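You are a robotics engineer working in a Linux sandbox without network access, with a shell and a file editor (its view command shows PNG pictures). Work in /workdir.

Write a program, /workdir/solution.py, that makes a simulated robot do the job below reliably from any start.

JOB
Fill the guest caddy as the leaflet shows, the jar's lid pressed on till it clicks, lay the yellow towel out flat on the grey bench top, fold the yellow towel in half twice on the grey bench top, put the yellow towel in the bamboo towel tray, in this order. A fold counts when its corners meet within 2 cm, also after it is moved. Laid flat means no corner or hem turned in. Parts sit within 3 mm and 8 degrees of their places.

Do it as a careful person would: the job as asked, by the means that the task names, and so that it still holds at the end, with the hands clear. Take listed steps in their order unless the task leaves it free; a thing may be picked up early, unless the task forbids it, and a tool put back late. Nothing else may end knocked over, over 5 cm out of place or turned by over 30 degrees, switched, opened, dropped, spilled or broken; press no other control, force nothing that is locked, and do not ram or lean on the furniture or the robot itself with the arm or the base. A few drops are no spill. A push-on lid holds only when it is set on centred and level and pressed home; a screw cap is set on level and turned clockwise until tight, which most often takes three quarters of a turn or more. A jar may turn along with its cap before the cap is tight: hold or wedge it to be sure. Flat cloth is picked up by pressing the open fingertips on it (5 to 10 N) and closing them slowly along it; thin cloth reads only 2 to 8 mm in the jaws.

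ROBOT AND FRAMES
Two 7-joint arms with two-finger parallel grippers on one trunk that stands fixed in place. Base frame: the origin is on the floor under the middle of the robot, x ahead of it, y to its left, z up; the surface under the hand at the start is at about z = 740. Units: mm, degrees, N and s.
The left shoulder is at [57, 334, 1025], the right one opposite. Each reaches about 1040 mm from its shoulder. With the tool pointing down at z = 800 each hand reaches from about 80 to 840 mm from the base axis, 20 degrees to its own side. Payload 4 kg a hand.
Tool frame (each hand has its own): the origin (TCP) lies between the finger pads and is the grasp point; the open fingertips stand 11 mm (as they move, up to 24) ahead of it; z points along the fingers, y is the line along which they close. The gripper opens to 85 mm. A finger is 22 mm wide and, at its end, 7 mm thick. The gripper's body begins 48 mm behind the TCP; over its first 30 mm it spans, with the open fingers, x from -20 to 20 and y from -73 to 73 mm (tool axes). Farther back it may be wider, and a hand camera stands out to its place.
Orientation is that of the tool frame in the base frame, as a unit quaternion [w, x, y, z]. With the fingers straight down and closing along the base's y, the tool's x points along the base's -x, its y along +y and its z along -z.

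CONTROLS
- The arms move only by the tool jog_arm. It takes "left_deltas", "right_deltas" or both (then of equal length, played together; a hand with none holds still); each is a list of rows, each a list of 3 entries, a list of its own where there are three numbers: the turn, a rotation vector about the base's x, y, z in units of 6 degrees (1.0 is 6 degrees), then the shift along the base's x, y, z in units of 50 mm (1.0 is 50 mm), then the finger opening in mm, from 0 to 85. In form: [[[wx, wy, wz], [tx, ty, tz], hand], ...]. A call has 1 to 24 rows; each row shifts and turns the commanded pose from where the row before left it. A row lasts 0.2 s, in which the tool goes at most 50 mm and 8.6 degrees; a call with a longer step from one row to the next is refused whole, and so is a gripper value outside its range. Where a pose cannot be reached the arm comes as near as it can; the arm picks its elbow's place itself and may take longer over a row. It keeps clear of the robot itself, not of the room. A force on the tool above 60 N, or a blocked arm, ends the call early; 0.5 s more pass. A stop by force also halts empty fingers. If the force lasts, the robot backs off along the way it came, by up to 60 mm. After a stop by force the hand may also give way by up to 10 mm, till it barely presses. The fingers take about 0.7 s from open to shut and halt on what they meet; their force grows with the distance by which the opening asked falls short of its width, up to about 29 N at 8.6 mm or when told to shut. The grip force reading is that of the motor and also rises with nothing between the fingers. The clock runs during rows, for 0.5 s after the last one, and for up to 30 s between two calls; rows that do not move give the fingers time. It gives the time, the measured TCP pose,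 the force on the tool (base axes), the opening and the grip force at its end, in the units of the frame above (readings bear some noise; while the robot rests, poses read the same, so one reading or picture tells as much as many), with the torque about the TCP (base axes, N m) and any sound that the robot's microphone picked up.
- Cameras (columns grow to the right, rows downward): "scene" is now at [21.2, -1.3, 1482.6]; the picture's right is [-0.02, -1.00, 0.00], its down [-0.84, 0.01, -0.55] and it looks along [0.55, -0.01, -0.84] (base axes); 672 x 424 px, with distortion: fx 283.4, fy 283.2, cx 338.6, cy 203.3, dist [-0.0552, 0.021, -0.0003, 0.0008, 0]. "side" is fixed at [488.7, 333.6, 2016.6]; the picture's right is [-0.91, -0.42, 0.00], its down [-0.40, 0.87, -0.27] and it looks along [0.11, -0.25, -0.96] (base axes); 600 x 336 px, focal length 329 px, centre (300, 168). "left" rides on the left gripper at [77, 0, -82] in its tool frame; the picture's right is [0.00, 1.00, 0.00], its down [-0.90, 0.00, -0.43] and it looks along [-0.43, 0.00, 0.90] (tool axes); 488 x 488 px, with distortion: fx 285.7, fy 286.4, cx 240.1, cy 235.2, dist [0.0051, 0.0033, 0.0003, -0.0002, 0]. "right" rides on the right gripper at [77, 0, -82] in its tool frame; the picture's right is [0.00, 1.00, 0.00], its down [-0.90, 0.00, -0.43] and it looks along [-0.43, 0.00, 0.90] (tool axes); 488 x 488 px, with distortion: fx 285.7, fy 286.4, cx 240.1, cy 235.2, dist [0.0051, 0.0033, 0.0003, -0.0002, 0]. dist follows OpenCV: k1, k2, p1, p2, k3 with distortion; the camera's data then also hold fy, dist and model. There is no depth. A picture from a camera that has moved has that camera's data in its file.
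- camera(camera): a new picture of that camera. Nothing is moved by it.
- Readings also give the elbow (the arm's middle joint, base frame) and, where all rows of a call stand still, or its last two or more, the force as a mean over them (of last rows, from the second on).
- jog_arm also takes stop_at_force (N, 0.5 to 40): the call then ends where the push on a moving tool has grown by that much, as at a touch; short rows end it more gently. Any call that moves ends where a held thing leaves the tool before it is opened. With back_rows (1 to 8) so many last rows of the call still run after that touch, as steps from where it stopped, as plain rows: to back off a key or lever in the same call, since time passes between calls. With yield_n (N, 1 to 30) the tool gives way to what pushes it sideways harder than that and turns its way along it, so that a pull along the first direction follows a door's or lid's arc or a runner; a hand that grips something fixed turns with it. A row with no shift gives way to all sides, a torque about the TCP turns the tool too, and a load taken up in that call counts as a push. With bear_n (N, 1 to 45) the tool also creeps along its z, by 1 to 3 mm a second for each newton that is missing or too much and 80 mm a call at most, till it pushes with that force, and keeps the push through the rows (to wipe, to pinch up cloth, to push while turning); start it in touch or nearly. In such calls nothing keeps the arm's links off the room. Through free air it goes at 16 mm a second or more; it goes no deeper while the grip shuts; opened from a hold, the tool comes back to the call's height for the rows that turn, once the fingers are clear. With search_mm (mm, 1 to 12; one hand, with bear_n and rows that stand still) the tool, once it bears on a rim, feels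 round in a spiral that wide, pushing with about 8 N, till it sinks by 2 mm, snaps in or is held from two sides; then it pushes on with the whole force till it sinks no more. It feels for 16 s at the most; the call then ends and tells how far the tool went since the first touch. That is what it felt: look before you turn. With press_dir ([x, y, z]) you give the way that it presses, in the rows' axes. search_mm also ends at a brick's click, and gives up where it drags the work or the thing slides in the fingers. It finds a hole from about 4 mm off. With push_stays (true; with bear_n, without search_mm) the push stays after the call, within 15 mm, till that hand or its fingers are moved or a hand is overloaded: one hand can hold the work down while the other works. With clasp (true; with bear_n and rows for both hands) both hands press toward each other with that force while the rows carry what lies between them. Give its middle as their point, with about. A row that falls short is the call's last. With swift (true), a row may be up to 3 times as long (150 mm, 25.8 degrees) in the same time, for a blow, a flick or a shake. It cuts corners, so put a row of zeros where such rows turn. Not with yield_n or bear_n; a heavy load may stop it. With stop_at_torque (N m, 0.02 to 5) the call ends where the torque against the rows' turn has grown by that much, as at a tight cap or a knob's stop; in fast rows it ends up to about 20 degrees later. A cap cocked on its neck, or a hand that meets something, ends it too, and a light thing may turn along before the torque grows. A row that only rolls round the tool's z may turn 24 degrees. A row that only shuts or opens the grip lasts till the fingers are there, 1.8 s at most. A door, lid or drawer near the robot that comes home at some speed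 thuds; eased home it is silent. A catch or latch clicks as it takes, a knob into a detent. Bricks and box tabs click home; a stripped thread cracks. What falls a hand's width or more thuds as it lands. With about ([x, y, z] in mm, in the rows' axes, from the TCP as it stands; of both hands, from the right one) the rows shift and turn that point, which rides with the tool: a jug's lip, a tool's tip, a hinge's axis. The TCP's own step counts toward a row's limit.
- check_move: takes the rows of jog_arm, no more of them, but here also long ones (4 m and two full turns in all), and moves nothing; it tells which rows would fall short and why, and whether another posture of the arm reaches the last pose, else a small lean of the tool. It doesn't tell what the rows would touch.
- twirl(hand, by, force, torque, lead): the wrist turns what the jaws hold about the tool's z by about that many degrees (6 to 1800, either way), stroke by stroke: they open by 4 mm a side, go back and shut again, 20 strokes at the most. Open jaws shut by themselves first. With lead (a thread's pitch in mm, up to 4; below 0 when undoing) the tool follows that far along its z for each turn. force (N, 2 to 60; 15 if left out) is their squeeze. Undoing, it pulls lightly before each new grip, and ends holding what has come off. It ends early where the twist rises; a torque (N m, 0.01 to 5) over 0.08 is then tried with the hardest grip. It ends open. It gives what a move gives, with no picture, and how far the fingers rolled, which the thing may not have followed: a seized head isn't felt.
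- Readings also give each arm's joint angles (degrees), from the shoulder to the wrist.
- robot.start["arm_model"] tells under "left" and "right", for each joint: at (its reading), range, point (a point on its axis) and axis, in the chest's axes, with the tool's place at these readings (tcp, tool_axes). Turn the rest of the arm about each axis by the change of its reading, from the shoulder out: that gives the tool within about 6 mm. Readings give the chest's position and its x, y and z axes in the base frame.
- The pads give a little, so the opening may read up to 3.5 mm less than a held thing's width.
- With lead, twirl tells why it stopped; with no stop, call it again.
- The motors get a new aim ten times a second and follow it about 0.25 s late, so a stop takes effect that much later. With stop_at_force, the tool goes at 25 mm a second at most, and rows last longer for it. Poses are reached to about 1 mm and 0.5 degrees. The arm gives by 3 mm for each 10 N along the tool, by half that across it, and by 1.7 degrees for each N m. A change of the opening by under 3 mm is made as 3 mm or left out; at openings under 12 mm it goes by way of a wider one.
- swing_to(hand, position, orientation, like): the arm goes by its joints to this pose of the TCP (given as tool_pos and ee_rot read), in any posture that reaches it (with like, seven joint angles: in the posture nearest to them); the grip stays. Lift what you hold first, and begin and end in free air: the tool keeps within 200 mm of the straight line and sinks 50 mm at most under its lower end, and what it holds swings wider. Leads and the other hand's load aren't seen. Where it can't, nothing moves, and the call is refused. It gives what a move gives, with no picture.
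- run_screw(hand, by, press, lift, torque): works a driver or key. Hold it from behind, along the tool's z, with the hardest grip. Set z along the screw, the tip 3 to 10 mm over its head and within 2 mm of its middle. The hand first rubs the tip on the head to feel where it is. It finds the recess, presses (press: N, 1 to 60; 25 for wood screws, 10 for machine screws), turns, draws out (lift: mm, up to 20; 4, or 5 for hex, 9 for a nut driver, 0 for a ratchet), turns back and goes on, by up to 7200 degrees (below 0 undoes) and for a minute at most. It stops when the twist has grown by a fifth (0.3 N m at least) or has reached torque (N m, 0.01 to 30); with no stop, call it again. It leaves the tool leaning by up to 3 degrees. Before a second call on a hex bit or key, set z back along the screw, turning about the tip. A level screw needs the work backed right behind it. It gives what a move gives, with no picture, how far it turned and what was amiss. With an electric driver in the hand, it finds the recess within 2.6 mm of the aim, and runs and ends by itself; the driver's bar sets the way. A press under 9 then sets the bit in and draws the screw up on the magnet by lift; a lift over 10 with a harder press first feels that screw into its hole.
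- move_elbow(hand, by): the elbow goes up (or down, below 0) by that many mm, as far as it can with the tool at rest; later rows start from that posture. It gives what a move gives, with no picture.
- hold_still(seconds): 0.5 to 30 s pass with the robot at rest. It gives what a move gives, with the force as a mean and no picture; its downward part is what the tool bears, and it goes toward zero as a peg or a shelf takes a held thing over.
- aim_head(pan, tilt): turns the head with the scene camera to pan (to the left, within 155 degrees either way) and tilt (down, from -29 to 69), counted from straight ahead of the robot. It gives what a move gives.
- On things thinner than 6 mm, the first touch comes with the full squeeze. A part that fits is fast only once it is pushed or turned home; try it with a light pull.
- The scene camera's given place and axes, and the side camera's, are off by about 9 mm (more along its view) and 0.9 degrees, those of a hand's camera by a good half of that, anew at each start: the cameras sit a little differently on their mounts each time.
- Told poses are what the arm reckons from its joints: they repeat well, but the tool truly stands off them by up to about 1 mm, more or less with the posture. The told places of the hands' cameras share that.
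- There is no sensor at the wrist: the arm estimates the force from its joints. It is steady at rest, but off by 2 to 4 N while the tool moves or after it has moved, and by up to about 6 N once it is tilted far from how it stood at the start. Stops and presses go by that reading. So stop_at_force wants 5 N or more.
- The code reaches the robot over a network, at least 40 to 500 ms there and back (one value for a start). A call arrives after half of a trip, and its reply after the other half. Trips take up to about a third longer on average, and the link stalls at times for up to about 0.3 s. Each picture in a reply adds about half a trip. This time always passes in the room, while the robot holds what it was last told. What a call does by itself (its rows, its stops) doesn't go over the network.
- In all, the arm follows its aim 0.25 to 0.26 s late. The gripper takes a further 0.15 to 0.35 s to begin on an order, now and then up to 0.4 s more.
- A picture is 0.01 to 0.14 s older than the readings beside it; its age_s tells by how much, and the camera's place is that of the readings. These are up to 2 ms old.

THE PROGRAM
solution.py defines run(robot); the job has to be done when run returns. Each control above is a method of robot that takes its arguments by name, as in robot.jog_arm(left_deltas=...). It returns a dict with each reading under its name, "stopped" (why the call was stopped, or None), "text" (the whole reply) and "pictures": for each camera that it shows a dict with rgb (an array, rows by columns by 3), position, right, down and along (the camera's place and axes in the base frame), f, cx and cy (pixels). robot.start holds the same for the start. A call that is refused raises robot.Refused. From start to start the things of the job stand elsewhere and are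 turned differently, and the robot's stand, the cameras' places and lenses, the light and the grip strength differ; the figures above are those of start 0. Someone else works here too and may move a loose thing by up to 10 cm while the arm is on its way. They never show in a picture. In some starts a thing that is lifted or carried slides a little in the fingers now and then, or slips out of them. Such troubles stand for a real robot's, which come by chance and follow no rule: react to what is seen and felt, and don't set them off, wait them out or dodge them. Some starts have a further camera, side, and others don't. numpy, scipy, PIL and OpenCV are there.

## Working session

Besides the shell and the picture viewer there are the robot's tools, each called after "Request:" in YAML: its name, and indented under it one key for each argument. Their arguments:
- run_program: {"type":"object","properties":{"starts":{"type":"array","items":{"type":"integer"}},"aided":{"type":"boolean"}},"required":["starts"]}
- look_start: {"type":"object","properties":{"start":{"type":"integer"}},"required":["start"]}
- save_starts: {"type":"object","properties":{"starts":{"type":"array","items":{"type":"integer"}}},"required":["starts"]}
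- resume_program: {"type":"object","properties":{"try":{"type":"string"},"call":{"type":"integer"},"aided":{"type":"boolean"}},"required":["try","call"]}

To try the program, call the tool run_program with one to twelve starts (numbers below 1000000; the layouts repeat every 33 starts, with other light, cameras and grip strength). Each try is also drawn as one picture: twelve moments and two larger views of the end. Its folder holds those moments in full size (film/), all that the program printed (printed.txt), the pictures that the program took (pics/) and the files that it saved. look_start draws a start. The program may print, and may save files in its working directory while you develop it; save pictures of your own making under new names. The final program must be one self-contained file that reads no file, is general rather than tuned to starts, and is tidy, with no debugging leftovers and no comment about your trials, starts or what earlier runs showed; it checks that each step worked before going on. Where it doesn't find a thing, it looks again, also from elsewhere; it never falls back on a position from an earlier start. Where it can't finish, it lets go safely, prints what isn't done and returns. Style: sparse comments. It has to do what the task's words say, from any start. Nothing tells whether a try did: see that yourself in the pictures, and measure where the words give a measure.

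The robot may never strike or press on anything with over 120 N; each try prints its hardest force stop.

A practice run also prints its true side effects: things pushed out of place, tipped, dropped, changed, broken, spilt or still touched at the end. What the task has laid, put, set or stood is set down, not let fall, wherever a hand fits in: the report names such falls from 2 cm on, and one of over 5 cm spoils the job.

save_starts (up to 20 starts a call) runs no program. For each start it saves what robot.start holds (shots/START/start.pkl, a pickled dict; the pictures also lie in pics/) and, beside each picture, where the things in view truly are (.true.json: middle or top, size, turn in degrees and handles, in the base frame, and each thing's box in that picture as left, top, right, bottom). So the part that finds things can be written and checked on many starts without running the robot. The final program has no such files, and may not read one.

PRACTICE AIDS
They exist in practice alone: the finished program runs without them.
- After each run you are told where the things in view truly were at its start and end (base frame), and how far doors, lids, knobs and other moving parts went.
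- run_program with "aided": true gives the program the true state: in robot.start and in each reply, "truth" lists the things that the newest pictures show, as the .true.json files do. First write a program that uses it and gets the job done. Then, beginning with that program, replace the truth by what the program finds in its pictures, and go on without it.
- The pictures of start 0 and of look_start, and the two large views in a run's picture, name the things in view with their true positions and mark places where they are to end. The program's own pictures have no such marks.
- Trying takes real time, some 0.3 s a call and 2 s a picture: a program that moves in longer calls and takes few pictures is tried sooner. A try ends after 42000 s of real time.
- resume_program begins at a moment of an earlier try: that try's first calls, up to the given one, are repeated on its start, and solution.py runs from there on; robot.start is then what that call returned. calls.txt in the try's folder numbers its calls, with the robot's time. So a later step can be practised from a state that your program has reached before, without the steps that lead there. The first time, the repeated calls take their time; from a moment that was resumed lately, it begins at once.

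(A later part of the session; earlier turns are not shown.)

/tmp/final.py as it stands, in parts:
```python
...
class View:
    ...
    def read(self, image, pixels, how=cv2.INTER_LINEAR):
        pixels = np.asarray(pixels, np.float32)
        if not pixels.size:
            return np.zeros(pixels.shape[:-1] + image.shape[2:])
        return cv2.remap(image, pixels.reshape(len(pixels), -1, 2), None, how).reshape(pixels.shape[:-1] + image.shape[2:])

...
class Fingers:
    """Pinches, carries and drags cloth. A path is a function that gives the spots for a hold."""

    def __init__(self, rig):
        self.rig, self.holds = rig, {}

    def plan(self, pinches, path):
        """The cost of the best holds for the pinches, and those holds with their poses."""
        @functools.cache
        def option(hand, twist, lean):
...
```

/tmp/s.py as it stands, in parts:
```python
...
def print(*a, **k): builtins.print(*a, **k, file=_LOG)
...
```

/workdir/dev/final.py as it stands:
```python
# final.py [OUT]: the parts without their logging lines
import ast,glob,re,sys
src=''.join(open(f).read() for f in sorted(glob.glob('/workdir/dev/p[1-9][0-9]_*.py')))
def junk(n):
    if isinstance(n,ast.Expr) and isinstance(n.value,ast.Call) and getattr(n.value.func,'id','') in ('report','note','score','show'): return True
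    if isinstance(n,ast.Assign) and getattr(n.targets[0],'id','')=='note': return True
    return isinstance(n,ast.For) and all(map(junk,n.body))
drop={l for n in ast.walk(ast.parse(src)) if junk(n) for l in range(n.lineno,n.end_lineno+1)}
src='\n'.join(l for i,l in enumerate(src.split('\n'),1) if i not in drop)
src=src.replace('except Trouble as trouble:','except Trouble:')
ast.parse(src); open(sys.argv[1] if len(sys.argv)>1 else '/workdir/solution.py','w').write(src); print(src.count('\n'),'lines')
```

```bash
cd /workdir; cat dev/p55_towel.py
```

```text
# ---------------------------------------------------------------- the towel

PATIENCE = 950.0
HEM_RANGE = 35.0, 140.0
SKEW, TWIST, BERTH_YAW = 39.0, -14.0, -36.0
HALVED_DEPTH, SHORTFALL = 198.0, 28.0


class TowelWork(Fingers):
    def __init__(self, rig, caddy):
        super().__init__(rig)
        self.caddy, (self.left, self.right) = caddy, rig.hands
        self.tray = self.lane = self.tip = None
        self.deadline = rig.state["time_s"] + PATIENCE
        rig.obstacles = [(FULL_CADDY, caddy)]

    @property
    def bench(self):
        return self.rig.bench

    def at(self, x, y):
        """A point so far in from the bench's front edge and to the left of the free lane's middle."""
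        return vec(self.bench.front + x, self.lane + y)

    # ---- looking

    def find_tray(self):
        places = [self.bench.at(*place) for place in ((420, -420), (300, -380), (400, -250))]
        for place in ([self.tray.p] if self.tray else []) + places:
            view = self.right.look_at(place, -40, 0, 400)
            sighting = search(BAMBOO, [view], standing(0, 0, self.bench.z))
            report("tray", BAMBOO, sighting)
            if sighting.good and sighting.seen > 0.8:
                self.tray = standing(*sighting.pose.p, wrap(sighting.pose.yaw, 180))
                return view
        raise Trouble("the towel tray was not found")

    def prepare(self):
        """Finds the tray and picks the lane between it and the caddy."""
        self.left.park()
        view = self.find_tray()
        low, high = self.tray.apply(BAMBOO.points)[:, 1].max(), self.caddy.apply(CADDY.points)[:, 1].min()
        self.lane = min((low + high) / 2, low + TOWEL_SHORT / 2 + 60)
        self.rig.resurvey([view, self.glance(self.right, self.at(280, 15), -90, 470)])

    def glance(self, hand, centre, yaw, height):
        eye = vec(centre, self.bench.z + height)
        poses = [hand.eased(Pose(eye + back * unit(self.at(250, 0) - centre) @ np.eye(2, 3) - 15 * toward(yaw), facing(yaw + aside, -8)))
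                 for back in (0, 70, 140) for aside in (0, 25, -25, 50, -50)]
        hand.travel(next((pose for pose in poses if hand.route(pose)[0] < 6), poses[0]), grip=85)
        view = hand.look()
        view.hide(self.caddy.apply(FULL_CADDY.solids[1]))
        return view

    def survey(self, hand, centre, yaw, height, thickness=3.0, whole=True, hidden=None):
        """The towel's outline; more pictures are taken where it is missing or runs out of sight."""
        views, elsewhere = [], [self.at(*place) for place in ((380, 100), (200, -200), (150, 200))]
        while True:
            views.append(self.glance(hand, centre, yaw, height))
            if hidden is not None:
                views[-1].hide(hidden, 6)
            outline = see_towel(views, self.bench, self.bench.z + thickness, [self.tray.apply(BAMBOO.points), self.caddy.apply(FULL_CADDY.points)])
            note(views[-1], outline)
            if outline is None:
                if not elsewhere:
                    raise Trouble("the towel was not found")
                centre, height = elsewhere.pop(0), 400
            elif whole and outline.blind.any() and len(views) < 3:
                centre = (outline.rim[outline.blind].mean(0) * 2 + outline.middle) / 3
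            else:
                return outline

    def measure(self, centre, yaw, height, thickness):
        """The outline of a folded towel that lies clear of the tray."""
        return self.survey(self.right, centre, yaw, height, thickness, whole=False, hidden=self.tray.apply(BAMBOO.points))

    # ---- laying it flat

    def abreast(self, stations, span, inward, y=0.0):
        """A path for two corners side by side; inward is the left one's, and the right one's mirrors it."""
        return lambda hold: [hold.pinch.spot(self.at(x, y + hold.hand.side * (span + more) / 2), height, hold.hand.side * inward)
                             for x, height, more in stations]

    @staticmethod
    def on_corner(corner, creased):
        """The pinches that may take a corner, best first."""
        sides = (-1, 1) if norm(corner.sides[0]) > min(60, norm(corner.sides[1])) else (1, -1)
        return [Pinch.across(corner)] * creased + [Pinch.on_hem(corner, side) for side in sides]

    def take_corner(self, hand, path, corners):
        try:
            self.pinch(path, *[{hand: pinch} for corner in corners for pinch in self.on_corner(corner, True)], tries=1)
        except Missed:
            self.release(hand)
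            self.pinch(path, *[{hand: pinch} for corner in corners for pinch in self.on_corner(corner, False)])

    def trail(self, corners):
        """Lifts the towel by one of the corners and lays it in a line behind the right hand; gives the opposite corner."""
        end = vec(self.bench.front + 100, self.bench.middle - 470)
        lines = [heading(self.bench.at(x, 0)[:2] - end) for x in range(150, 400, 20)]
        line = max(lines, key=lambda line: min(norm(end + 540 * flat(line) - self.caddy.p[:2]), 190) + line / 90)

        def path(hold):
            return [Spot(hold.pinch.p, 150, hold.pinch.along),
                    *[hold.pinch.spot(end + run * flat(line), height, line) for run, height in ((490, 500), (255, 255), (30, 30), (0, 14))]]

        self.take_corner(self.right, path, corners)
        for again in (False, True):
            self.carry(path, slice(again, 2), step=40)
            if again:
                self.shake(45 * Z)
            self.rig.wait(1)
            self.carry(path, slice(2, None))
            held, seen = self.holds[self.right].place, self.survey(self.left, end + 390 * flat(line), 70, 330, whole=False)
            tip = max(seen.corners, key=lambda c: norm(c.p - held), default=None)
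            report("tip", tip and (tip.p, round(tip.angle), round(norm(tip.p - held))))
            if tip and norm(tip.p - held) > 380:
                return tip
            self.tip = tip and tip.p
            self.left.park()
        raise Trouble("the towel was not held by a corner")

    def lay_diagonal(self, tip):
        """With one corner held, takes the opposite one and lays the diagonal so that the other two show."""
        span = np.hypot(TOWEL_SHORT, TOWEL_LONG) - 12
        path = self.abreast([(220, 200, -20), (280, 310, -15), (280, 310, 0), (440, 270, 0), (400, 205, 0), (300, 170, 0),
                             (230, 150, 0), (100, 35, 0), (70, 14, 0)], span, -90, -20)
        self.take_corner(self.left, path, [tip])
        self.carry(path, slice(2))
        self.carry(self.abreast([(280, 310, 45)], span, -90, -20), step=3, stop_at_force=5)
        report("span", norm(self.holds[self.left].place - self.holds[self.right].place))
        self.carry(path, slice(2, 3))
        self.shake(45 * Z)
        self.carry(path, slice(3, 4))
        self.rig.wait(1)
        self.carry(path, slice(4, None), step=25)

    def lay_flat(self, pinches, away, shaken=False):
        """Hangs the towel by a short hem and lays it down along the lane."""
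        stations = ([(200, 200, -25), (80, 420, -15), (30, 400, -4), (65, 335, -4), (420, 60, -4), (495, 14, -4)] if away else
                    [(250, 220, -25), (470, 410, -15), (505, 395, -4), (475, 335, -4), (125, 60, -4), (55, 14, -4)])
        path = self.abreast(stations, TOWEL_SHORT, -135 if away else -45)
        self.pinch(path, pinches)
        self.carry(path, slice(2))
        if shaken:
            self.shake(35 * Z)
        self.carry(path, slice(2, 3))
        self.rig.wait(1)
        self.carry(path, slice(3, None), step=25)
        self.release(*self.rig.hands)

    def open_up(self, outline, attempt):
        """From any heap to a towel that lies roughly flat."""
        def promise(corner):
            if self.tip is not None:
                return -norm(corner.p - self.tip)
            return norm(corner.p - outline.middle) - 2 * max(0, abs(corner.angle - 85) - 15)

        corners = sorted(outline.corners, key=promise, reverse=True)
        if not corners:
            raise Trouble("the towel shows no corner")
        first, self.tip = attempt % 2 * (self.tip is None), None
        tip = self.trail((corners[first:] + corners)[:3])
        self.tip = None
        self.lay_diagonal(tip)
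        self.release(self.right)
        outline = self.survey(self.right, self.at(220, -20), -60, 400, whole=False)
        self.lay_flat({self.right: self.on_peak(outline, self.holds[self.left].place)}, away=True)
        self.tip = self.at(100, -TOWEL_SHORT / 2)

    @staticmethod
    def on_peak(outline, held):
        """The pinch for the other end of the short hem that is held, whose tip may be tucked under."""
        peaks = [c for c in outline.corners if 215 < norm(c.p - held) < 310 and abs(c.angle - 90) < 25 and c.p[0] > held[0] + 100]
        report("peaks", [c.p - held for c in peaks])
        if peaks:
            return Pinch.on_hem(max(peaks, key=lambda c: c.p[1]), 1)
        rim = outline.rim[(np.abs(np.linalg.norm(outline.rim - held, axis=1) - 255) < 65) & (outline.rim[:, 0] > held[0] + 100)]
        if not len(rim):
            raise Trouble("no third corner showed")
        tip = rim[(rim @ flat(15)).argmax()]
        blunt = Corner(tip, heading(held - tip) + 45, 90, None)
        tucked = np.clip(275 - norm(tip - held), 0, 50)
        report("blunt", tip - held)
        return Pinch.on_hem(blunt, 1)._replace(corner=blunt._replace(p=tip + tucked * unit(tip - held)))

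    def lay_again(self, hems):
        a, b = max(hems, key=lambda hem: min(norm(hem[0].sides[1]), norm(hem[1].sides[0])))
        away, self.tip = a.p[1] < b.p[1], None
        first, second = (self.right, self.left) if away else (self.left, self.right)
        self.lay_flat({first: Pinch.on_hem(a, 1), second: Pinch.on_hem(b, -1)}, away, shaken=True)

    def smooth(self, quad):
        """Drags the towel by its near or its far corners, whichever have more room; that pulls it straight."""
        near = quad.points[:, 0].mean() > self.bench.front + np.mean(HEM_RANGE) + TOWEL_LONG / 2 - 10
        x = HEM_RANGE[0] + 24 if near else HEM_RANGE[1] + TOWEL_LONG - 24
        strokes = {}
        for hand, i in zip(self.rig.hands, (1, 2) if near else (0, 3)):
            inward = quad.corners[i].inward if quad.corners[i] else quad.yaw + 225 + 90 * i
            strokes[hand] = quad.points[i] + 34 * flat(inward), self.at(x, hand.side * (TOWEL_SHORT / 2 - 21))
        self.drag(strokes)

    def spread(self):
        """Works on the towel till it lies flat and face up in the lane; gives its corners."""
        smoothed = laid = opened = 0
        while True:
            self.left.park()
            outline = self.survey(self.right, self.at(280, 15), -90, 470)
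            quad = outline.quad()
            slack = np.array([TOWEL_LONG, TOWEL_SHORT] * 2) - quad.sides
            astray = quad.points.mean(0) - self.at(np.mean(HEM_RANGE) + TOWEL_LONG / 2, 0)
            report("quad", quad.points.round().astype(int).tolist(), [int(bool(c)) for c in quad.corners], round(min(quad.gap, 999)), slack.round(), astray.round(), round(quad.yaw), round(outline.area / TOWEL_LONG / TOWEL_SHORT, 2))
            nearly = outline.area > 0.84 * TOWEL_LONG * TOWEL_SHORT and quad.sides[::2].mean() > 330
            face_down = nearly and outline.face_down(quad)
            if face_down:
                self.tip = quad.points[1]
            elif (all(quad.corners) and quad.gap < 7 + smoothed and slack.max() < 4 + 1.5 * smoothed and slack.min() > -15
                  and (np.abs(astray) < [75, 30]).all() and abs(quad.yaw) < 8):
                self.tip = None
                return quad
            smoothable = nearly and not face_down and smoothed < 1 + 2 * all(quad.corners)
            if not smoothable and self.rig.state["time_s"] > self.deadline:
                raise Trouble("the towel could not be laid flat")
            try:
                if smoothable:
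                    smoothed += 1
                    self.smooth(quad)
                elif outline.short_hems() and not face_down and laid < 2:
                    smoothed, laid = 0, laid + 1
                    self.lay_again(outline.short_hems())
                else:
                    smoothed, laid, opened = 0, 0, opened + 1
                    self.open_up(outline, (opened - 1) // 2)
            except Trouble as trouble:
                report("Trouble", trouble)
                self.let_go()

    def let_go(self):
        """Lowers whatever is held onto the bench and opens the fingers."""
        full = [hold for hand, hold in self.holds.items() if hand.grip == 0 and hand.opening > THINNEST]
        if full:
            middle = np.mean([hold.place for hold in full], axis=0)
            aloft = max(hold.hand.pose.p[2] for hold in full) > self.bench.z + 80
            aside = (np.clip(middle, self.at(150, -50), self.at(250, 50)) - middle) * aloft
            self.rig.move({hold.hand: [hold.pose(Spot(hold.place + aside, 25, heading(hold.along)))] for hold in full},
                          may_stop=True, roughly=True)
        if self.holds:
            self.release(*self.holds)

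    # ---- folding

    def first_fold(self, quad, berth):
        """Pinches and path that lift the towel by its middle and lay it down halved, with its hems at the berth.

        The skew of the pinches sets the upper leaf a little to the left, which the second fold takes back."""
        left, right = quad.points[:2].mean(0), quad.points[2:].mean(0)
        across = unit(left - right)
        yaw, half = heading(across) - 90, norm(left - right) / 2 - 14.5
        pinches = {hand: Pinch(middle - 15 * hand.side * across, yaw + SKEW, 3, 56, follow=False)
                   for hand, middle in zip(self.rig.hands, (left, right))}
        stations = ((-25, 205, 65, 14), (-25, 175, 65, 14), (35, 160, 65, 6), (75, 140, 65, 0), (115, 85, 50, 0), (177, 14, 35, 0),
                    (197, 22, 35, 0), (217, 60, 35, 0))

        def path(hold):
            side = hold.hand.side * half
            between = (hold.pinch.p - side * across + berth.p[:2]) / 2 + side * flat((yaw + berth.yaw) / 2 + 90)
            return [Spot(hold.pinch.p, 70, yaw), Spot(hold.pinch.p, 205, yaw), Spot(between, 215, (yaw + berth.yaw) / 2, 30),
                    *[Spot(berth.apply([ahead, 0, 0])[:2] + side * flat(berth.yaw + lag + 90), height, berth.yaw + lag + TWIST, tilt)
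                      for ahead, height, tilt, lag in stations]]

        return pinches, path

    def second_fold(self, start, along, inset):
        """Pinches for the near right corner and the edge behind it, and their path for each goal of that corner."""
        ahead, behind = flat(along), flat(along - 90)
        manners = {self.left: (inset, 0, 48), self.right: (HALVED_DEPTH - 30, 8, 35)}
        pinches = {hand: Pinch(start + 32 * ahead + depth * behind, along, 6, 78, 5) for hand, (depth, _, _) in manners.items()}
        stations = ((220, 35, 0, 0), (158, 100, 0, 0), (128, 92, 0, 0), (118, 86, 0.8, -2), (83, 45, 1, -3), (70.5, 20, 1, -3),
                    (38, 170, 0.4, -3))

        def path(goal, hold):
            depth, higher, lean = manners[hold.hand]
            return [Spot(goal - short * ahead + (depth + aside) * behind, height + higher, along, tilt * lean)
                    for short, height, tilt, aside in stations]

        return pinches, lambda goal: functools.partial(path, goal)

    def halve(self, quad):
        """Makes the first fold; gives the left and the right end of the hems."""
        berth = standing(*self.bench.at(135, -125), BERTH_YAW)
        pinches, path = self.first_fold(quad, berth)
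        self.pinch(path, pinches)
        self.carry(path, slice(4), step=30)
        self.rig.wait(1)
        self.carry(path, slice(4, 9), step=16)
        self.rig.play({hand: [(hand.pose, 24)] for hand in pinches})
        self.carry(path, slice(9, None), step=15)
        self.withdraw(*pinches)
        self.left.park()
        outline = self.measure(berth.apply([95, 0, 0])[:2], BERTH_YAW - 90, 330, 7)
        halved = outline.quad(BERTH_YAW)
        end, start = outline.span(halved.yaw)
        show("fold1", halved)
        report("span", end, start, round(norm(end - start), 1), quad.sides[1::2])
        if np.abs(halved.sides[::2] - HALVED_DEPTH - 4).max() > 22 or abs(norm(end - start) - quad.sides[1::2].mean()) > 28:
            raise Trouble("the first fold went wrong")
        return end, start

    def left_end(self, end, along):
        """The hems' left end, which creeps while the other one is lifted, from the camera above it."""
        outline = see_towel([self.left.look()], self.bench, self.bench.z + 6, [])
        near = np.linalg.norm(outline.rim - end, axis=1) < 45 if outline else np.zeros(0, bool)
        if near.sum() < 40 or outline.blind[near].mean() > 0.3:
            return end - 5 * flat(along)
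        axes = turn(Z, along)[:2, :2]
        return axes @ (outline.rim[near & ~outline.blind] @ axes).max(0)

    def quarter(self, end, start):
        """Makes the second fold; gives the corners of the folded towel."""
        along, ahead = heading(end - start), unit(end - start)
        for inset in (23, 38):
            pinches, path_to = self.second_fold(start, along, inset)
            self.pinch(path_to(end), pinches)
            if self.left.opening > TWO_LAYERS:
                break
            self.release(*pinches)
        else:
            raise Trouble("the pinch caught only the upper leaf")
        self.carry(path_to(end - 5 * ahead), slice(3), step=20)
        goal = self.left_end(end, along)
        report("edge", goal, (goal - end) @ turn(Z, along - 90)[:2, :2])
        path = path_to(goal)
        self.carry(path, slice(3, 5), step=15)
        self.carry(path, slice(5, 6), step=10)
        # The leading finger stays while the other one draws back, then sweeps the turned-up edge over.
        self.rig.play({hand: [(hand.pose, 16)] for hand in pinches})
        self.rig.play({hand: [(hand.pose.shifted(-hold.along * (opening - 16) / 2), opening) for opening in (24, 36, 48, 60, 70, 70, 70)]
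                       for hand, hold in self.holds.items()})
        self.rig.move({hand: [hand.eased(hand.pose.shifted(vec(run * ahead, rise))) for run, rise in ((45, 32), (70, 45))]
                       for hand in pinches}, step=8)
        self.carry(path, slice(6, None))
        self.holds.clear()
        self.left.park()
        yaw = along - 90
        outline = self.measure(goal - 60 * ahead + 85 * flat(yaw), yaw - 50, 230, 12)
        folded = outline.quad(yaw)
        show("fold2", folded)
        report("shortfall", round(outline.shortfall(folded)))
        if np.abs(folded.sides - [HALVED_DEPTH + 5, TOWEL_SHORT / 2] * 2).max() > 35 or outline.shortfall(folded) > SHORTFALL:
            raise Trouble("the second fold went wrong")
        return folded

    def fold(self):
        quad = self.spread()
        score("flat")
        return self.quarter(*self.halve(quad))

    # ---- putting it away

    def bring_to_tray(self, quad):
        """Slides the folded towel in front of the tray."""
        start, goal = quad.points.mean(0), self.tray.apply([-270, 0, 0])[:2]
        goal[0] = max(goal[0], self.bench.front + 125)
        corner = vec(goal[0], min(start[1], goal[1] + 260))
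        self.slide(self.right, start, quad.yaw, [((start + corner) / 2, (quad.yaw + self.tray.yaw) / 2),
                                                 *[(corner + t * (goal - corner), self.tray.yaw) for t in (0, 0.33, 0.67, 1)]], 16)
        return self.measure(goal + (10, 0), -30, 230, 12).quad(self.tray.yaw)

    def put_away(self, quad, over_rim):
        """Takes the folded towel by its far edge and draws it over the rim into the tray."""
        edge, back = quad.points[::3].mean(0), quad.yaw + 180
        stations = ((-170, 100), (-97, 115), (-42, 112), (0, 80), (35, 50), (51, 30))[2 * over_rim:]

        def path(_):
            return [Spot(edge + 50 * flat(back), 48 + 30 * over_rim, back),
                    *[Spot(self.tray.apply([x, 0, 0])[:2], height, self.tray.yaw + 180) for x, height in stations]]

        self.pinch(path, {self.right: Pinch(edge + 25 * flat(back), back, 12 + 14 * over_rim, 66, 11)})
        self.carry(path, slice(3), step=15)
        self.carry(path, slice(3, None), step=12)
        self.release(self.right)

    def beyond_rim(self, outline):
        """How far outside the tray each point of an outline lies."""
        local = self.tray.inverse().apply(np.c_[outline.rim, np.full(len(outline.rim), self.bench.z)])[:, :2]
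        report("in tray", local.min(0), local.max(0))
        return (np.abs(local) - BAMBOO.size[:2]).max(1)

    def stow(self, quad):
        over_rim = False
        self.find_tray()
        for _ in range(4):
            try:
                if not over_rim:
                    quad = self.bring_to_tray(quad)
                    show("slid", quad)
                self.put_away(quad, over_rim)
            except Trouble as trouble:
                report("Trouble", trouble)
                self.let_go()
            sighting = fit(BAMBOO, self.tray, [self.glance(self.right, self.tray.p[:2], -40, 300)], [10, 10, 0, 0, 0, 4],
                           (16, 12, 9, 6, 4, 3, 2, 1.5))
            report("tray", BAMBOO, sighting)
            if sighting.support > 0.5:
                self.tray = sighting.pose
            outline = self.survey(self.right, self.tray.p[:2], -40, 300, 26)
            beyond = self.beyond_rim(outline)
            score("tray")
            if beyond.max() < 10:
                return
            quad, over_rim = outline.quad(self.tray.yaw), beyond.min() < 0
        raise Trouble("the towel is not all in the tray")
```

```bash
cd /workdir; cat dev/p90_main.py; cat dev/dev_common.py; cat dev/mock.py; cat dev/fake40.py; cat dev/x40.py dev/x48.py dev/x50.py; head -50 dev/x8.py
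```

```text
# ---------------------------------------------------------------- the job

def run(robot):
    rig, towel = Rig(robot), None
    undone = "filling the caddy, then laying out, folding and putting away the towel"
    try:
        rig.leave_walls()
        caddy = CaddyWork(rig)
        caddy.fill()
        undone = "laying out, folding and putting away the towel"
        towel = TowelWork(rig, caddy.caddy)
        persist(towel.prepare, 2)
        folded = persist(towel.fold, 4, towel.let_go)
        undone = "putting the towel in the tray"
        towel.stow(folded)
        print("The job is done.")
    except Exception as trouble:
        print(f"Not done: {undone} ({trouble}).")
        with contextlib.suppress(Trouble):
            if towel:
                towel.let_go()
            for hand in rig.hands:
                hand.park()

np.set_printoptions(precision=1, suppress=True, linewidth=200, legacy='1.25')
import os, pickle, builtins, traceback
_LOG = open('log.txt', 'w', buffering=1) if 'runs' in os.getcwd() else None
def print(*a, **k): builtins.print(*a, **k, file=_LOG)
START = int(os.environ.get('N') or (os.getcwd().split('start')[-1].split('_')[0] if 'start' in os.getcwd() else 0))
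def resumed(robot):
    if 'arm_model' not in robot.start:
        first = pickle.load(open(f'/workdir/shots/{START % 33}/start.pkl', 'rb'))
        robot.start = {**first, **robot.start, 'resumed': True}
    import glob, json
    for f in glob.glob(f'/workdir/shots/{START % 33}/pics/*.true.json'):
        for t in json.load(open(f))['things']: TRUTH[t['name']] = t
def guarded(f):
    def run(robot):
        resumed(robot)
        try: f(robot)
        except Exception:
            print(traceback.format_exc()); builtins.print(traceback.format_exc()[-200:])
    return run
_call = Rig.call
TRUTH = {}
import time as _time
_T0 = _time.time(); print('wall clock', _T0)
def _predict(h, rows):
    p, q, big = h.pose, h.joints, 0
    for w, t, g in rows:
        p = Pose(p.p + 50 * np.array(t), turn(w, 6) @ p.R)
        n = h.chain.settle(q, p, 6)[0]; big = max(big, np.abs(n - q).max()); q = n
    return q, big
def _logged(self, control, **a):
    pred = {h: _predict(h, a[h.name + '_deltas']) for h in self.hands if h.name + '_deltas' in a}
    r = _call(self, control, **a)
    for h, (q, big) in pred.items():
        if not r['stopped'] and np.abs(q - h.joints).max() > 6: print('   ELBOW?', h.name, 'predicted', q.round(), 'step', round(big, 1))
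    self.n = getattr(self, 'n', 0) + 1
    for t in r.get('truth', []): TRUTH[t['name']] = t
    if control == 'camera':
        t = TRUTH.get('yellow towel')
        print(f'#{self.n} camera', a['camera'], (str(t['own_corners']).replace('.0',''), t['lies_open'], t['top_z']) if t and SHOW_TOWEL else '')
    else:
        hs = [h for h in self.hands if h.name + '_deltas' in a or a.get('hand') == h.name] or self.hands
        o = {k: v for k, v in a.items() if k not in ('left_deltas', 'right_deltas', 'position', 'orientation', 'like', 'hand')}
        extra = {k: v for k, v in r.items() if not k.startswith(('left_', 'right_', 'chest', 'head', 'truth', 'pictures', 'text', 'time_s', 'stopped')) and 'joints allow' not in k}
        print(f'#{self.n} {control[:5]} t={r["time_s"]} w={_time.time()-_T0:.0f}', o or '', *[f'{h.name[0]} {h.pose.p} j{np.round(h.joints).astype(int)} F{h.force} o{h.opening}' for h in hs], (r['stopped'] or '')[:110], extra or '')
    if r.get('time_s', 0) > CAP: raise RuntimeError('time cap')
    return r
CAP = 1e9
Rig.call = _logged
SHOW_TOWEL = False
def truth_bench(robot):
    for t in robot.start.get('truth', []): TRUTH[t['name']] = t
    b = TRUTH['grey bench top']['top']
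    return Bench(b[0] - 390, b[1] + 570, 740.0)
def note(view, o):
    if o is None: return print('   no outline')
    print('   outline area %.0f' % o.area, 'blind %.2f' % o.blind.mean(), *['%s a%d s%d/%d' % (c.p.round(), c.angle, norm(c.sides[0]), norm(c.sides[1])) for c in o.corners])

NAMES={'green bottle':'green shampoo bottle','yellow bottle':'yellow conditioner bottle','blue bottle':'blue shower gel bottle','pink bottle':'pink body milk bottle','jar':'cotton pad jar','tumbler':'white tumbler','soap dish':'guest soap dish','soap':'lavender soap bar','lid':'wooden jar lid','caddy':'walnut guest caddy','towel tray':'bamboo towel tray'}
def report(what, *a):
    a=list(a)
    if a and isinstance(a[0],Shape):
        sh,s=a[:2]; t=TRUTH.get(NAMES[sh.name],{}); c=s.pose.apply(sh.size*Z/2)
        a[:2]=[sh.name,c,'yaw %.1f'%s.pose.yaw if sh.period else '','q %.2f %.2f %.2f'%tuple(s[1:]),'err',c-vec(t.get('centre',t.get('top',[0,0,0]))),'tilt',t.get('tilt'),'|']
    print('  >',what,*a)
import pickle,json,glob,sys,time
class Mock:
    class Refused(Exception): pass
    def __init__(s,i,ns):
        s.ns=ns; s.start=pickle.load(open(f'/workdir/shots/{i}/start.pkl','rb')); T={}
        for f in glob.glob(f'/workdir/shots/{i}/pics/*.true.json'):
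            for t in json.load(open(f))['things']: T[t['name']]=t
        s.start['truth']=list(T.values()); np=ns['np']
        s.st={k:v for k,v in s.start.items() if k not in('arm_model','pictures')}
        s.ch={h:ns['Chain'](s.start['arm_model'][h],np.array(s.start['chest position'])) for h in('left','right')}
        s.q={h:np.array(s.start['arm_model'][h]['at']) for h in s.ch}
    def rep(s):
        for h in s.ch:
            p=s.ch[h].forward(s.q[h])[0]; x,y,z,w=s.ns['Rotation'].from_matrix(p.R).as_quat()
            s.st.update({h+'_tool_pos':list(p.p),h+'_ee_rot':[w,x,y,z],h+'_joint angles':list(s.q[h])})
        s.st['text']=''; return dict(s.st,pictures={})
    def jog_arm(s,**k):
        np=s.ns['np']
        for h in s.ch:
            rows=k.get(h+'_deltas')
            if not rows: continue
            assert len(rows)<=24
            p=s.ch[h].forward(s.q[h])[0]; worst=99
            for w,t,g in rows:
                k3=3 if k.get('swift') else 1; assert np.linalg.norm(w)*6<=8.6*k3 and np.linalg.norm(t)<=1.0001*k3
                p=s.ns['Pose'](p.p+50*np.array(t),s.ns['turn'](w,6)@p.R)
                s.q[h],e=s.ch[h].settle(s.q[h],p,10); worst=min(worst,s.ch[h].margin(s.q[h]) if e<3 else -99)
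            if worst<3: print('   !!!!! LIMIT',h,worst)
            s.st[h+'_opening']=max(g,6.5)
        gap=s.ns['apart'](*[s.ch[h].body(s.q[h]) for h in s.ch])
        if gap<25: print('   !!!!! ARMS',round(gap))
        return s.rep()
    def swing_to(s,hand,position,orientation,like):
        s.q[hand]=s.ns['np'].array(like); return s.rep()
    def hold_still(s,seconds): return s.rep()
    def camera(s,camera): return {'pictures':{camera:s.start['pictures'][camera]},'stopped':None,'text':''}
if __name__=='__main__':
    ns={}; exec(compile(open(sys.argv[2] if len(sys.argv)>2 else '/workdir/solution.py').read(),'solution.py','exec'),ns)
    t=time.time(); ns['run'](Mock(int(sys.argv[1]),ns)); print(time.time()-t)
def _true(sh):
    t=TRUTH[NAMES[sh.name]]; return standing(*t['centre'][:2],t['foot_top_z'][0],t['yaw'] if sh.period else 0)
LYING={int(k):v for k,v in [a.split(':') for a in os.environ.get('LY','').split()]}
def search(sh,views,rest,centre=None,*a,**k):
    if centre is not None and sh is not CADDY: return Sighting(rest.shifted(centre*[1,1,0]),1,1,1)
    if sh.size[2]>40 and os.environ.get('LY2'):
        r=np.random.default_rng(START+int(sh.hue)); b=RIG[0].bench
        return Sighting(standing(*b.at(r.uniform(120,260),r.uniform(150,480))[:2],0,r.uniform(0,360))@Pose(vec(-sh.size[2]/2,0,740+sh.size[0]),turn(Y,90)),1,1,1) if sh.name==os.environ['LY2'] else Sighting(_true(sh),1,1,1)
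    return Sighting(_true(sh),1,1,1)
def fit(sh,pose,*a,**k): return Sighting(pose,1,1,1)
def find_bench(*v):
    b=TRUTH['grey bench top']['top']; return Bench(b[0]-390,b[1]+570,740.)
_sg=Hand.set_grip
def _set(h,o):
    _sg(h,o)
    if o==0: h.rig.state['left_opening']=W[0]
Hand.set_grip=_set
CaddyWork.holding=lambda s,g: True
CaddyWork.clicked=lambda s: s.hand.pose.p[2]<830 or getattr(s,'_c',0) 
_pl=CaddyWork.press_lid
def _pl2(s): s._c=0; CaddyWork.clicked=lambda s: True; _pl(s)
CaddyWork.press_lid=_pl2
_plan=CaddyWork.choose; W=[0]
def _p(s,part):
    t=_plan(s,part); W[0]=t.grip.width; return t
CaddyWork.choose=_p
SHOW_TOWEL=False
_n=[0]; B=[]
def _poly(pts):
    pts=np.array(pts,float); rim=np.vstack([np.linspace(a,b,200)[:-1] for a,b in zip(pts,np.roll(pts,-1,0))]); return Outline(rim,np.zeros(len(rim)),Grid(0,900,-700,700,3),np.zeros((301,467)))
_s8=search
def search(shape,views,*a,**k): return Sighting(standing(*views[0].hand.rig.bench.at(420,-440)),1,1,1) if shape is BAMBOO else _s8(shape,views,*a,**k)
def fit(shape,pose,*a,**k): return Sighting(pose,1,1,1)
def _survey(w,hand,centre,yaw,height,thickness=3,whole=True,hidden=None):
    w.glance(hand,centre,yaw,height); i=_n[0]; _n[0]+=1; at=w.at
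    rect=lambda x0,x1,y0,y1:_poly([at(x1,y1),at(x0,y1),at(x0,y0),at(x1,y0)])
    if i==0:
        c=vec(TRUTH['yellow towel']['own_corners'][2][:2]); return _poly([c,c+100*flat(15),c+[220,120],c+[150,200],c+[60,190],c+100*flat(105)])
    if i==1:
        A=w.holds[w.right].place; h=heading(centre-A); t=A+455*flat(h); return _poly([A,t+110*flat(h-135),t,t+110*flat(h+135)])
    if i==2: return _poly([at(70,235),at(70,-255),at(305,235-176)])
    if i==3: return rect(110,490,-147,147)
    if i==4: return rect(35,415,-147,147) 
    if i==5: return _poly([at(532,110),at(495,147),at(140,147),at(140,-147),at(532,-147)])
    if i==6: return rect(35,427,-147,147) if START%2 else rect(140,532,-147,147)
    P=standing(*w.bench.at(135,-125),BERTH_YAW); rr=lambda x0,x1,y0,y1:_poly(P.apply([(x1,y1,0),(x0,y1,0),(x0,y0,0),(x1,y0,0)])[:,:2])
    if i==7: return rr(0,200,-153,153)
    if i==8: return rr(0,205,-10,150)
    x,y=w.tray.apply([-270*(i==9),0,0])[:2]-at(0,0)
    return rect(x-102,x+102,y-80,y+80)
TowelWork.survey=_survey

def see_towel(*a,**k): return None
SHOW_TOWEL=True
def score(tag):
    t=TRUTH['yellow towel']; d=np.array(t['own_corners'],float)[:,:2]
    print('SCORE',tag,'t',RIG[0].state['time_s'],'open',t['lies_open'],'top',t['top_z'],'spread %.0f'%max(norm(a-b) for a in d for b in d),'pairs',sorted(round(norm(a-b)) for a,b in itertools.combinations(d,2))[:2],np.array(t['own_corners']).astype(int).tolist())
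def show(tag,q): report(tag,q.points.round().astype(int).tolist(),q.sides.round(),round(min(q.gap,999))); score(tag)
def towel_only(robot):
    rig=Rig(robot); RIG.append(rig); rig.leave_walls(); w=CaddyWork(rig); persist(w.calibrate,3); return w
@guarded
def run(robot):
    w=do_caddy(robot) if FULL(START) else towel_only(robot)
    t=TowelWork(w.rig,w.caddy); persist(t.prepare,2); t.stow(persist(t.fold,4,t.let_go))
FULL=lambda s: True
CAP=1000
FULL=lambda s: False
CAP=400
SHORTFALL=45
MOCK='V' in os.environ
def offsets(tag,cams=('scene',)):
    for c in cams: RIG[0].picture(c)
    if MOCK: return (3,-10) if tag.endswith('0') else (19,-30) if tag.endswith('1') else (11,-10)
    f=np.array(TRUTH['yellow towel']['own_corners'],float)[IX]; ac=unit((f[0]-f[3])*[1,1,0]); A=np.array([[ac[1],-ac[0],0],ac,Z]); l,r=A@(f[1]-f[0]),A@(f[2]-f[3])
    print('OFFS',tag,'L%+3.0f%+3.0f%+3.0f R%+3.0f%+3.0f%+3.0f'%(*l,*r),'w',round(norm(f[0]-f[3])),round(norm(f[1]-f[2])),'top',TRUTH['yellow towel']['top_z'])
    return (l[1]+r[1])/2,min(l[0],r[0])
IX=[0,3,2,1]
def landing(w,berth,half,twist):
    stations = ((-25, 205, 65, 14), (-25, 175, 65, 14), (35, 160, 65, 6), (75, 140, 65, 0), (115, 85, 50, 0), (177, 14, 35, 0),
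                (197, 22, 35, 0), (217, 60, 35, 0), (140,130,50,0),(50,215,65,8))
    return lambda hold:[Spot(berth.apply([ahead,0,0])[:2]+hold.hand.side*half*flat(berth.yaw+lag+90),height,berth.yaw+lag+twist,tilt) for ahead,height,tilt,lag in stations]
def halve(w,quad):
    if not MOCK:
        c=np.array(TRUTH['yellow towel']['own_corners'],float)[:,:2]; IX[:]=[int(np.linalg.norm(c-p,axis=1).argmin()) for p in quad.points]
    berth = standing(*w.bench.at(135, -125), BERTH_YAW); rig=w.rig
    pinches,path=w.first_fold(quad,berth); width=norm(quad.points[:2].mean(0)-quad.points[2:].mean(0))
    slack=3 if START%2 else 1.5; twist=0
    land=landing(w,berth,width/2-13-slack,twist)
    def whole(hold):
        a,b,c=path(hold)[:3]; return [a,b,c._replace(p=c.p-hold.hand.side*slack*flat(c.along+90))]+land(hold)[:8]
    w.pinch(whole,pinches); w.carry(whole,slice(4),step=30)
    for k in range(4):
        rig.wait(1); offsets('hang%d'%k,('scene',))
        w.carry(land,slice(1,4),step=16); offsets('touch%d'%k); w.carry(land,slice(4,6),step=16)
        e,a=offsets('slack %.1f twist %d laid%d'%(slack,twist,k),('left','right','scene'))
        if k==3 or (8.5<=e<=15.5 and a>-24): break
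        if e<8.5: twist-=18
        elif twist: twist+=9
        else: slack-=3
        old,land=land,landing(w,berth,width/2-13-slack,twist)
        w.carry(lambda hold:[old(hold)[8],land(hold)[9],land(hold)[0]],step=30)
    rig.play({hand: [(hand.pose, 24)] for hand in pinches}); offsets('open')
    w.carry(land,slice(6,8),step=15); w.withdraw(*pinches); w.left.park()
    outline = w.measure(berth.apply([95, 0, 0])[:2], BERTH_YAW - 90, 330, 7); offsets('free',())
    halved = outline.quad(BERTH_YAW); end, start = outline.span(halved.yaw)
    show("fold1", halved); report("span", end, start, round(norm(end - start), 1), quad.sides[1::2])
    if np.abs(halved.sides[::2] - HALVED_DEPTH - 4).max() > 35: raise Trouble("the first fold went wrong")
    return end,start
TowelWork.halve=halve
CAP=450
DROPS={}
def inject(w):
    if START not in DROPS: return
    name,frac=DROPS[START]; ins=w.insert; done=[]
    def insert(part,transfer,held):
        if part.name==name and not done:
            done.append(1); h=w.hand; seat=spun(w.seat(part),transfer.spin_to); goal=w.lifted(seat@held.inverse(),seat); a=h.pose
            n=int(a.steps_to(goal,30,7))+2
            w.rig.play({h:[(a.blend(goal,(i+1)/n),0 if i+3<frac*n else transfer.grip.width+12) for i in range(min(n,int(frac*n)+2))]}); h.set_grip(0); print('INJECTED drop')
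            raise Trouble('dropped')
        ins(part,transfer,held)
    w.insert=insert
def caddy_score():
    c=TRUTH[NAMES['caddy']]; cp=standing(*c['centre'][:2],740,c['yaw']); out=[]
    for part in PARTS:
        t=TRUTH[NAMES[part.name]]; d=cp.inverse().apply(t['centre'])-part.middle(SEATS[part][0])
        dy=wrap(t['yaw']-c['yaw'],180) if part.period else 0
        if norm(d[:2])>2.2 or abs(d[2])>1.6 or t['tilt']>3 or abs(dy)>4: out.append((part.name,d.round(1),t['tilt'],dy))
    print('SCORE caddy t',RIG[0].state['time_s'],out or 'all in')
RIG=[]
def do_caddy(robot):
    rig=Rig(robot); RIG.append(rig); b=TRUTH['grey bench top']['top']; print('true bench',b[0]-390,b[1]+570,vars(rig.bench)); rig.leave_walls()
    w=CaddyWork(rig); inject(w)
    try: w.fill()
    except Trouble as e: print('GAVE UP',e)
    rig.picture('left'); caddy_score(); return w
@guarded
def run(robot): do_caddy(robot)
CAP=560
```

```bash
cd /workdir; python3 dev/final.py /tmp/final.py; cat > /tmp/undef.py <<'E'
import ast,sys,builtins,symtable
src=open(sys.argv[1]).read()
ns={}; exec(compile(src,'s','exec'),ns)
def walk(t):
    for s in t.get_symbols():
        if s.is_global() and s.is_referenced() and s.get_name() not in ns and not hasattr(builtins,s.get_name()): print('UNDEF',t.get_name(),s.get_name())
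        if t.get_type()=='function' and s.is_local() and not s.is_referenced() and not s.is_parameter() and s.get_name()!='_':
            used=False
            def sub(c):
                return any((x.get_name()==s.get_name() and x.is_free()) for x in c.get_symbols()) or any(sub(k) for k in c.get_children())
            if not any(sub(c) for c in t.get_children()): print('unused local',t.get_name(),t.get_lineno(),s.get_name())
    for c in t.get_children(): walk(c)
walk(symtable.symtable(src,'s','exec'))
import re
tree=ast.parse(src)
names=[n.name for n in ast.walk(tree) if isinstance(n,(ast.FunctionDef,ast.ClassDef))]
for n in tree.body:
    if isinstance(n,ast.Assign):
        names+= [x.id for t in n.targets for x in ast.walk(t) if isinstance(x,ast.Name)]
for n in set(names):
    if len(re.findall(r'\b'+n+r'\b',src))<2 and not n.startswith('__'): print('unused def',n)
E
python3 /tmp/undef.py /tmp/final.py; grep -n '#\|"""' /tmp/final.py | cut -c1-190
```

```text
2109 lines
UNDEF top x
UNDEF top radius
UNDEF top y
UNDEF top inset
UNDEF top z
UNDEF top part
unused local awkwardness 249 balls
unused local clear 287 there
unused local play 438 first
unused local edge_distances 597 edges
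unused local edge_distances 597 direction
unused local contour 728 cover
unused local residuals 831 now
unused local residuals 831 mount
unused local search 857 pose_of
unused local search 857 yaws
unused local search 857 sparse
unused local search 857 spread
unused local plan 1576 option
unused local plan 1576 manners
unused local pinch 1626 steps
unused local release 1656 end
unused local glance 1736 eye
unused local let_go 1921 aside
unused local path 1964 depth
unused local path 1964 higher
unused local path 1964 lean
unused local quarter 1999 hold
unused def CAMERA_TILT
unused def locate
1:"""Fills the guest caddy, then lays out, folds and puts away the yellow towel.
4:"""
30:    """A step did not work out."""
34:    """Repeats a step till it works, mending things after each failure."""
44:# ---------------------------------------------------------------- geometry
84:    """Tool axes with the camera behind a hand that faces yaw; pitch swings the fingers forward."""
123:# ---------------------------------------------------------------- arms
126:    """Kinematics of one arm."""
149:        """Least joint motion onto a pose, as the arm's own controller makes it."""
160:        """Joint angles along straight moves through the poses, or None if out of reach."""
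173:        """Joint angles at each of the poses in turn."""
177:        """Joint angles that reach a pose, for several places of the elbow."""
209:        """Balls (x, y, z, radius) that stand for the arm and its gripper."""
220:    """One arm and its gripper."""
262:        """How awkward a run of postures is, not counting a way out of the first; from 10 on it is not safe."""
272:        """The pose, leant about the fingertips just enough to be well within reach."""
288:        """Whether a run of postures keeps away from the other arm as it stands."""
295:        """Strain and first joint angles of the ways through the poses, best first."""
318:        """Postures that keep a swing from a to b near the straight line."""
332:        """Strain, arrival posture and swings (none for a straight move) of the best way to a pose."""
333:        # A turn of half a circle could go either way round, so it is left to a swing.
345:        """Goes through free air to a pose, in a posture that also suits the poses after it."""
388:        """Takes a picture with a point in the middle of the part that the fingers leave free."""
399:    """The robot, with its newest readings."""
439:        """Plays a list of (pose, opening) for each hand, one entry to a row."""
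453:        """Moves the hands together, in straight lines through equally many poses."""
464:        # Rows that ask for fast joints make the arm throw its elbow outward, so they are shortened.
486:    """The bench top, which has walls at its sides and back."""
503:        """How far points are from the walls, and from whatever leans on the back one."""
509:# ---------------------------------------------------------------- pictures
516:    """Corners of convex parts that enclose the gripper, in the tool frame."""
528:    """A picture and the geometry of its camera."""
561:        """Where the rays through the pixels meet a level plane."""
583:        """The colour in which this picture shows the bench top."""
592:        """Hue and saturation as a point in the plane, with the bench's grey at its origin."""
598:        """For each of 8 directions, how many pixels away the nearest edge runs that way."""
609:        """How well edges run through the pixels, give or take slack times the tangents' length."""
616:        """A contour's pixels and normals, and which of them are in sight."""
622:        """The strongest edge within reach along each normal, and whether there is one."""
634:        """The picture laid out on a level plane, and where it is valid."""
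640:    """Cells of a plan view; rows run along x and columns along y."""
654:    """The bench, from the shadow lines at the foot of its side walls and the drop at its front edge."""
674:# ---------------------------------------------------------------- seeing rigid things
697:    """Evenly spread points on a closed line, each with its tangent."""
708:    """Convex solids (lower ones first), edges on top, and points that show the colour, which may deepen in shade.
710:    The origin is under its foot."""
729:        """The points and tangents, in the thing's own frame, at which a picture should show edges."""
750:        """How far points lie from the boxes or cylinders that enclose the solids."""
794:    """A pose, with the shares of its edges that were found, of its colour, and of it that was in sight."""
810:    """Robust least squares for unknowns that each have a spread of 1 about 0."""
820:    """Draws a pose onto the edges in the pictures; with mount_spread the camera's seat on the hand is fitted too."""
858:    """The best sighting of a thing that lies like the pose rest, but for its place and yaw, and not where others are."""
914:    # Before the camera's seat is known, a thing may seem a little higher or lower than it is.
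924:    """Fits the camera's seat on a hand to pictures of the caddy from several sides; gives the caddy's pose."""
934:# ---------------------------------------------------------------- filling the caddy
939:# Where each part belongs in the caddy's frame, and how deep it goes in there.
944:# The middle of the pads' contact, the line they close along, and how far they may reach below that middle.
956:    """Points (x, y, z, radius) that cover the gripper and its camera."""
969:    """The pose of a round part on its side, with its middle over the origin."""
1001:    # ---- looking
1004:        """The view without the things that may stand in front of a shape."""
1028:        """Sets the seats of both hand cameras by the empty caddy."""
1046:        """Finds a part that may stand, lie or lean anywhere."""
1060:        """Looks for a part round where it last was, then all over the bench."""
1081:        """Takes up the caddy's place from a picture; false if it is not to be seen there."""
1098:        """Looks whether a part sits in its place."""
1111:    # ---- planning
1132:        """A part that lies is stood up first, or before that laid where it can be."""
1144:        """The grip and the turns about the part's axis that best suit both ends of its way."""
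1184:    # ---- handling
1198:        """Grips a part; gives the chosen transfer and the part's pose in the tool frame."""
1228:        # The pads centre the part between them and leave it where it was along them.
1233:        """How a part really sits in the fingers."""
1241:        """Carries the held part over its place, looks, and lowers it in."""
1272:        """Brings a standing part to its place, or a lying one a step on."""
1294:        """Pushes on the middle of the lid with shut fingers till it clicks."""
1344:# ---------------------------------------------------------------- seeing the towel
1351:    """Far left, near left, near right and far right; corners has None where the outline has no square one."""
1355:        """Lengths of the left, near, right and far side."""
1364:    """Above 1 for the towel, below 1 for wood; glare pales them both."""
1385:    """The outline of the largest yellow patch, laid on a level plane; near wooden things it has to be more yellow."""
1412:    """The towel's silhouette as an anticlockwise rim with a point at each millimetre; blind marks where sight ends."""
1428:        """The rim points from one of them on, as far as they keep to a line."""
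1467:        """Pairs of square corners with a short hem between them, which runs anticlockwise."""
1473:        """For each millimetre across, how much darker than its flanks a line along the stretch is."""
1480:        """Whether the woven L runs round the near left or far right corner; that way up, the weave skews the first fold wrongly."""
1489:        """How far the top layer of the folded towel stops short of the near left corner."""
1496:        """The left and the right end of the near side, each where the lines that enclose its corner meet."""
1503:# ---------------------------------------------------------------- handling cloth
1512:    """The fingers shut on nothing."""
1520:    """Fingers that close on the line along, which points into the cloth; the outer one may dip to the bench beside it."""
1524:        """A flat layer only gathers along a hem; side is -1 for the one clockwise of the corner's middle line."""
1530:        """A corner that is creased already gathers across its middle line."""
1535:        """Where the fingertips are when the pinched corner is at a place."""
1541:        """The hand follows its outer finger, so that the inner one keeps the rest of the towel in place."""
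1546:    """A pinch, with the side that the hand faces and its lean about the closing line."""
1555:        """The tool's pose with the fingertips at a spot; its tilt leans the wrist ahead."""
1571:    """Pinches, carries and drags cloth. A path is a function that gives the spots for a hold."""
1577:        """The cost of the best holds for the pinches, and those holds with their poses."""
1608:        """Sets the fingers down for the first choice of pinches that comes easily, else for the best one."""
1657:        """Undoes the pinch, so that the gathered cloth unrolls outward."""
1670:        """Presses shut fingers on the cloth and slides it from one point to another."""
1679:        """Presses open fingers on a folded cloth and slides it through stations of place and heading."""
1692:# ---------------------------------------------------------------- the towel
1713:        """A point so far in from the bench's front edge and to the left of the free lane's middle."""
1716:    # ---- looking
1729:        """Finds the tray and picks the lane between it and the caddy."""
1746:        """The towel's outline; more pictures are taken where it is missing or runs out of sight."""
1763:        """The outline of a folded towel that lies clear of the tray."""
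1766:    # ---- laying it flat
1769:        """A path for two corners side by side; inward is the left one's, and the right one's mirrors it."""
1775:        """The pinches that may take a corner, best first."""
1787:        """Lifts the towel by one of the corners and lays it in a line behind the right hand; gives the opposite corner."""
1812:        """With one corner held, takes the opposite one and lays the diagonal so that the other two show."""
1826:        """Hangs the towel by a short hem and lays it down along the lane."""
1840:        """From any heap to a towel that lies roughly flat."""
1860:        """The pinch for the other end of the short hem that is held, whose tip may be tucked under."""
1879:        """Drags the towel by its near or its far corners, whichever have more room; that pulls it straight."""
1889:        """Works on the towel till it lies flat and face up in the lane; gives its corners."""
1922:        """Lowers whatever is held onto the bench and opens the fingers."""
1933:    # ---- folding
1936:        """Pinches and path that lift the towel by its middle and lay it down halved, with its hems at the berth.
1938:        The skew of the pinches sets the upper leaf a little to the left, which the second fold takes back."""
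1957:        """Pinches for the near right corner and the edge behind it, and their path for each goal of that corner."""
1972:        """Makes the first fold; gives the left and the right end of the hems."""
1991:        """The hems' left end, which creeps while the other one is lifted, from the camera above it."""
2000:        """Makes the second fold; gives the corners of the folded towel."""
2015:        # The leading finger stays while the other one draws back, then sweeps the turned-up edge over.
2035:    # ---- putting it away
2038:        """Slides the folded towel in front of the tray."""
2047:        """Takes the folded towel by its far edge and draws it over the rim into the tray."""
2061:        """How far outside the tray each point of an outline lies."""
2087:# ---------------------------------------------------------------- the job
```

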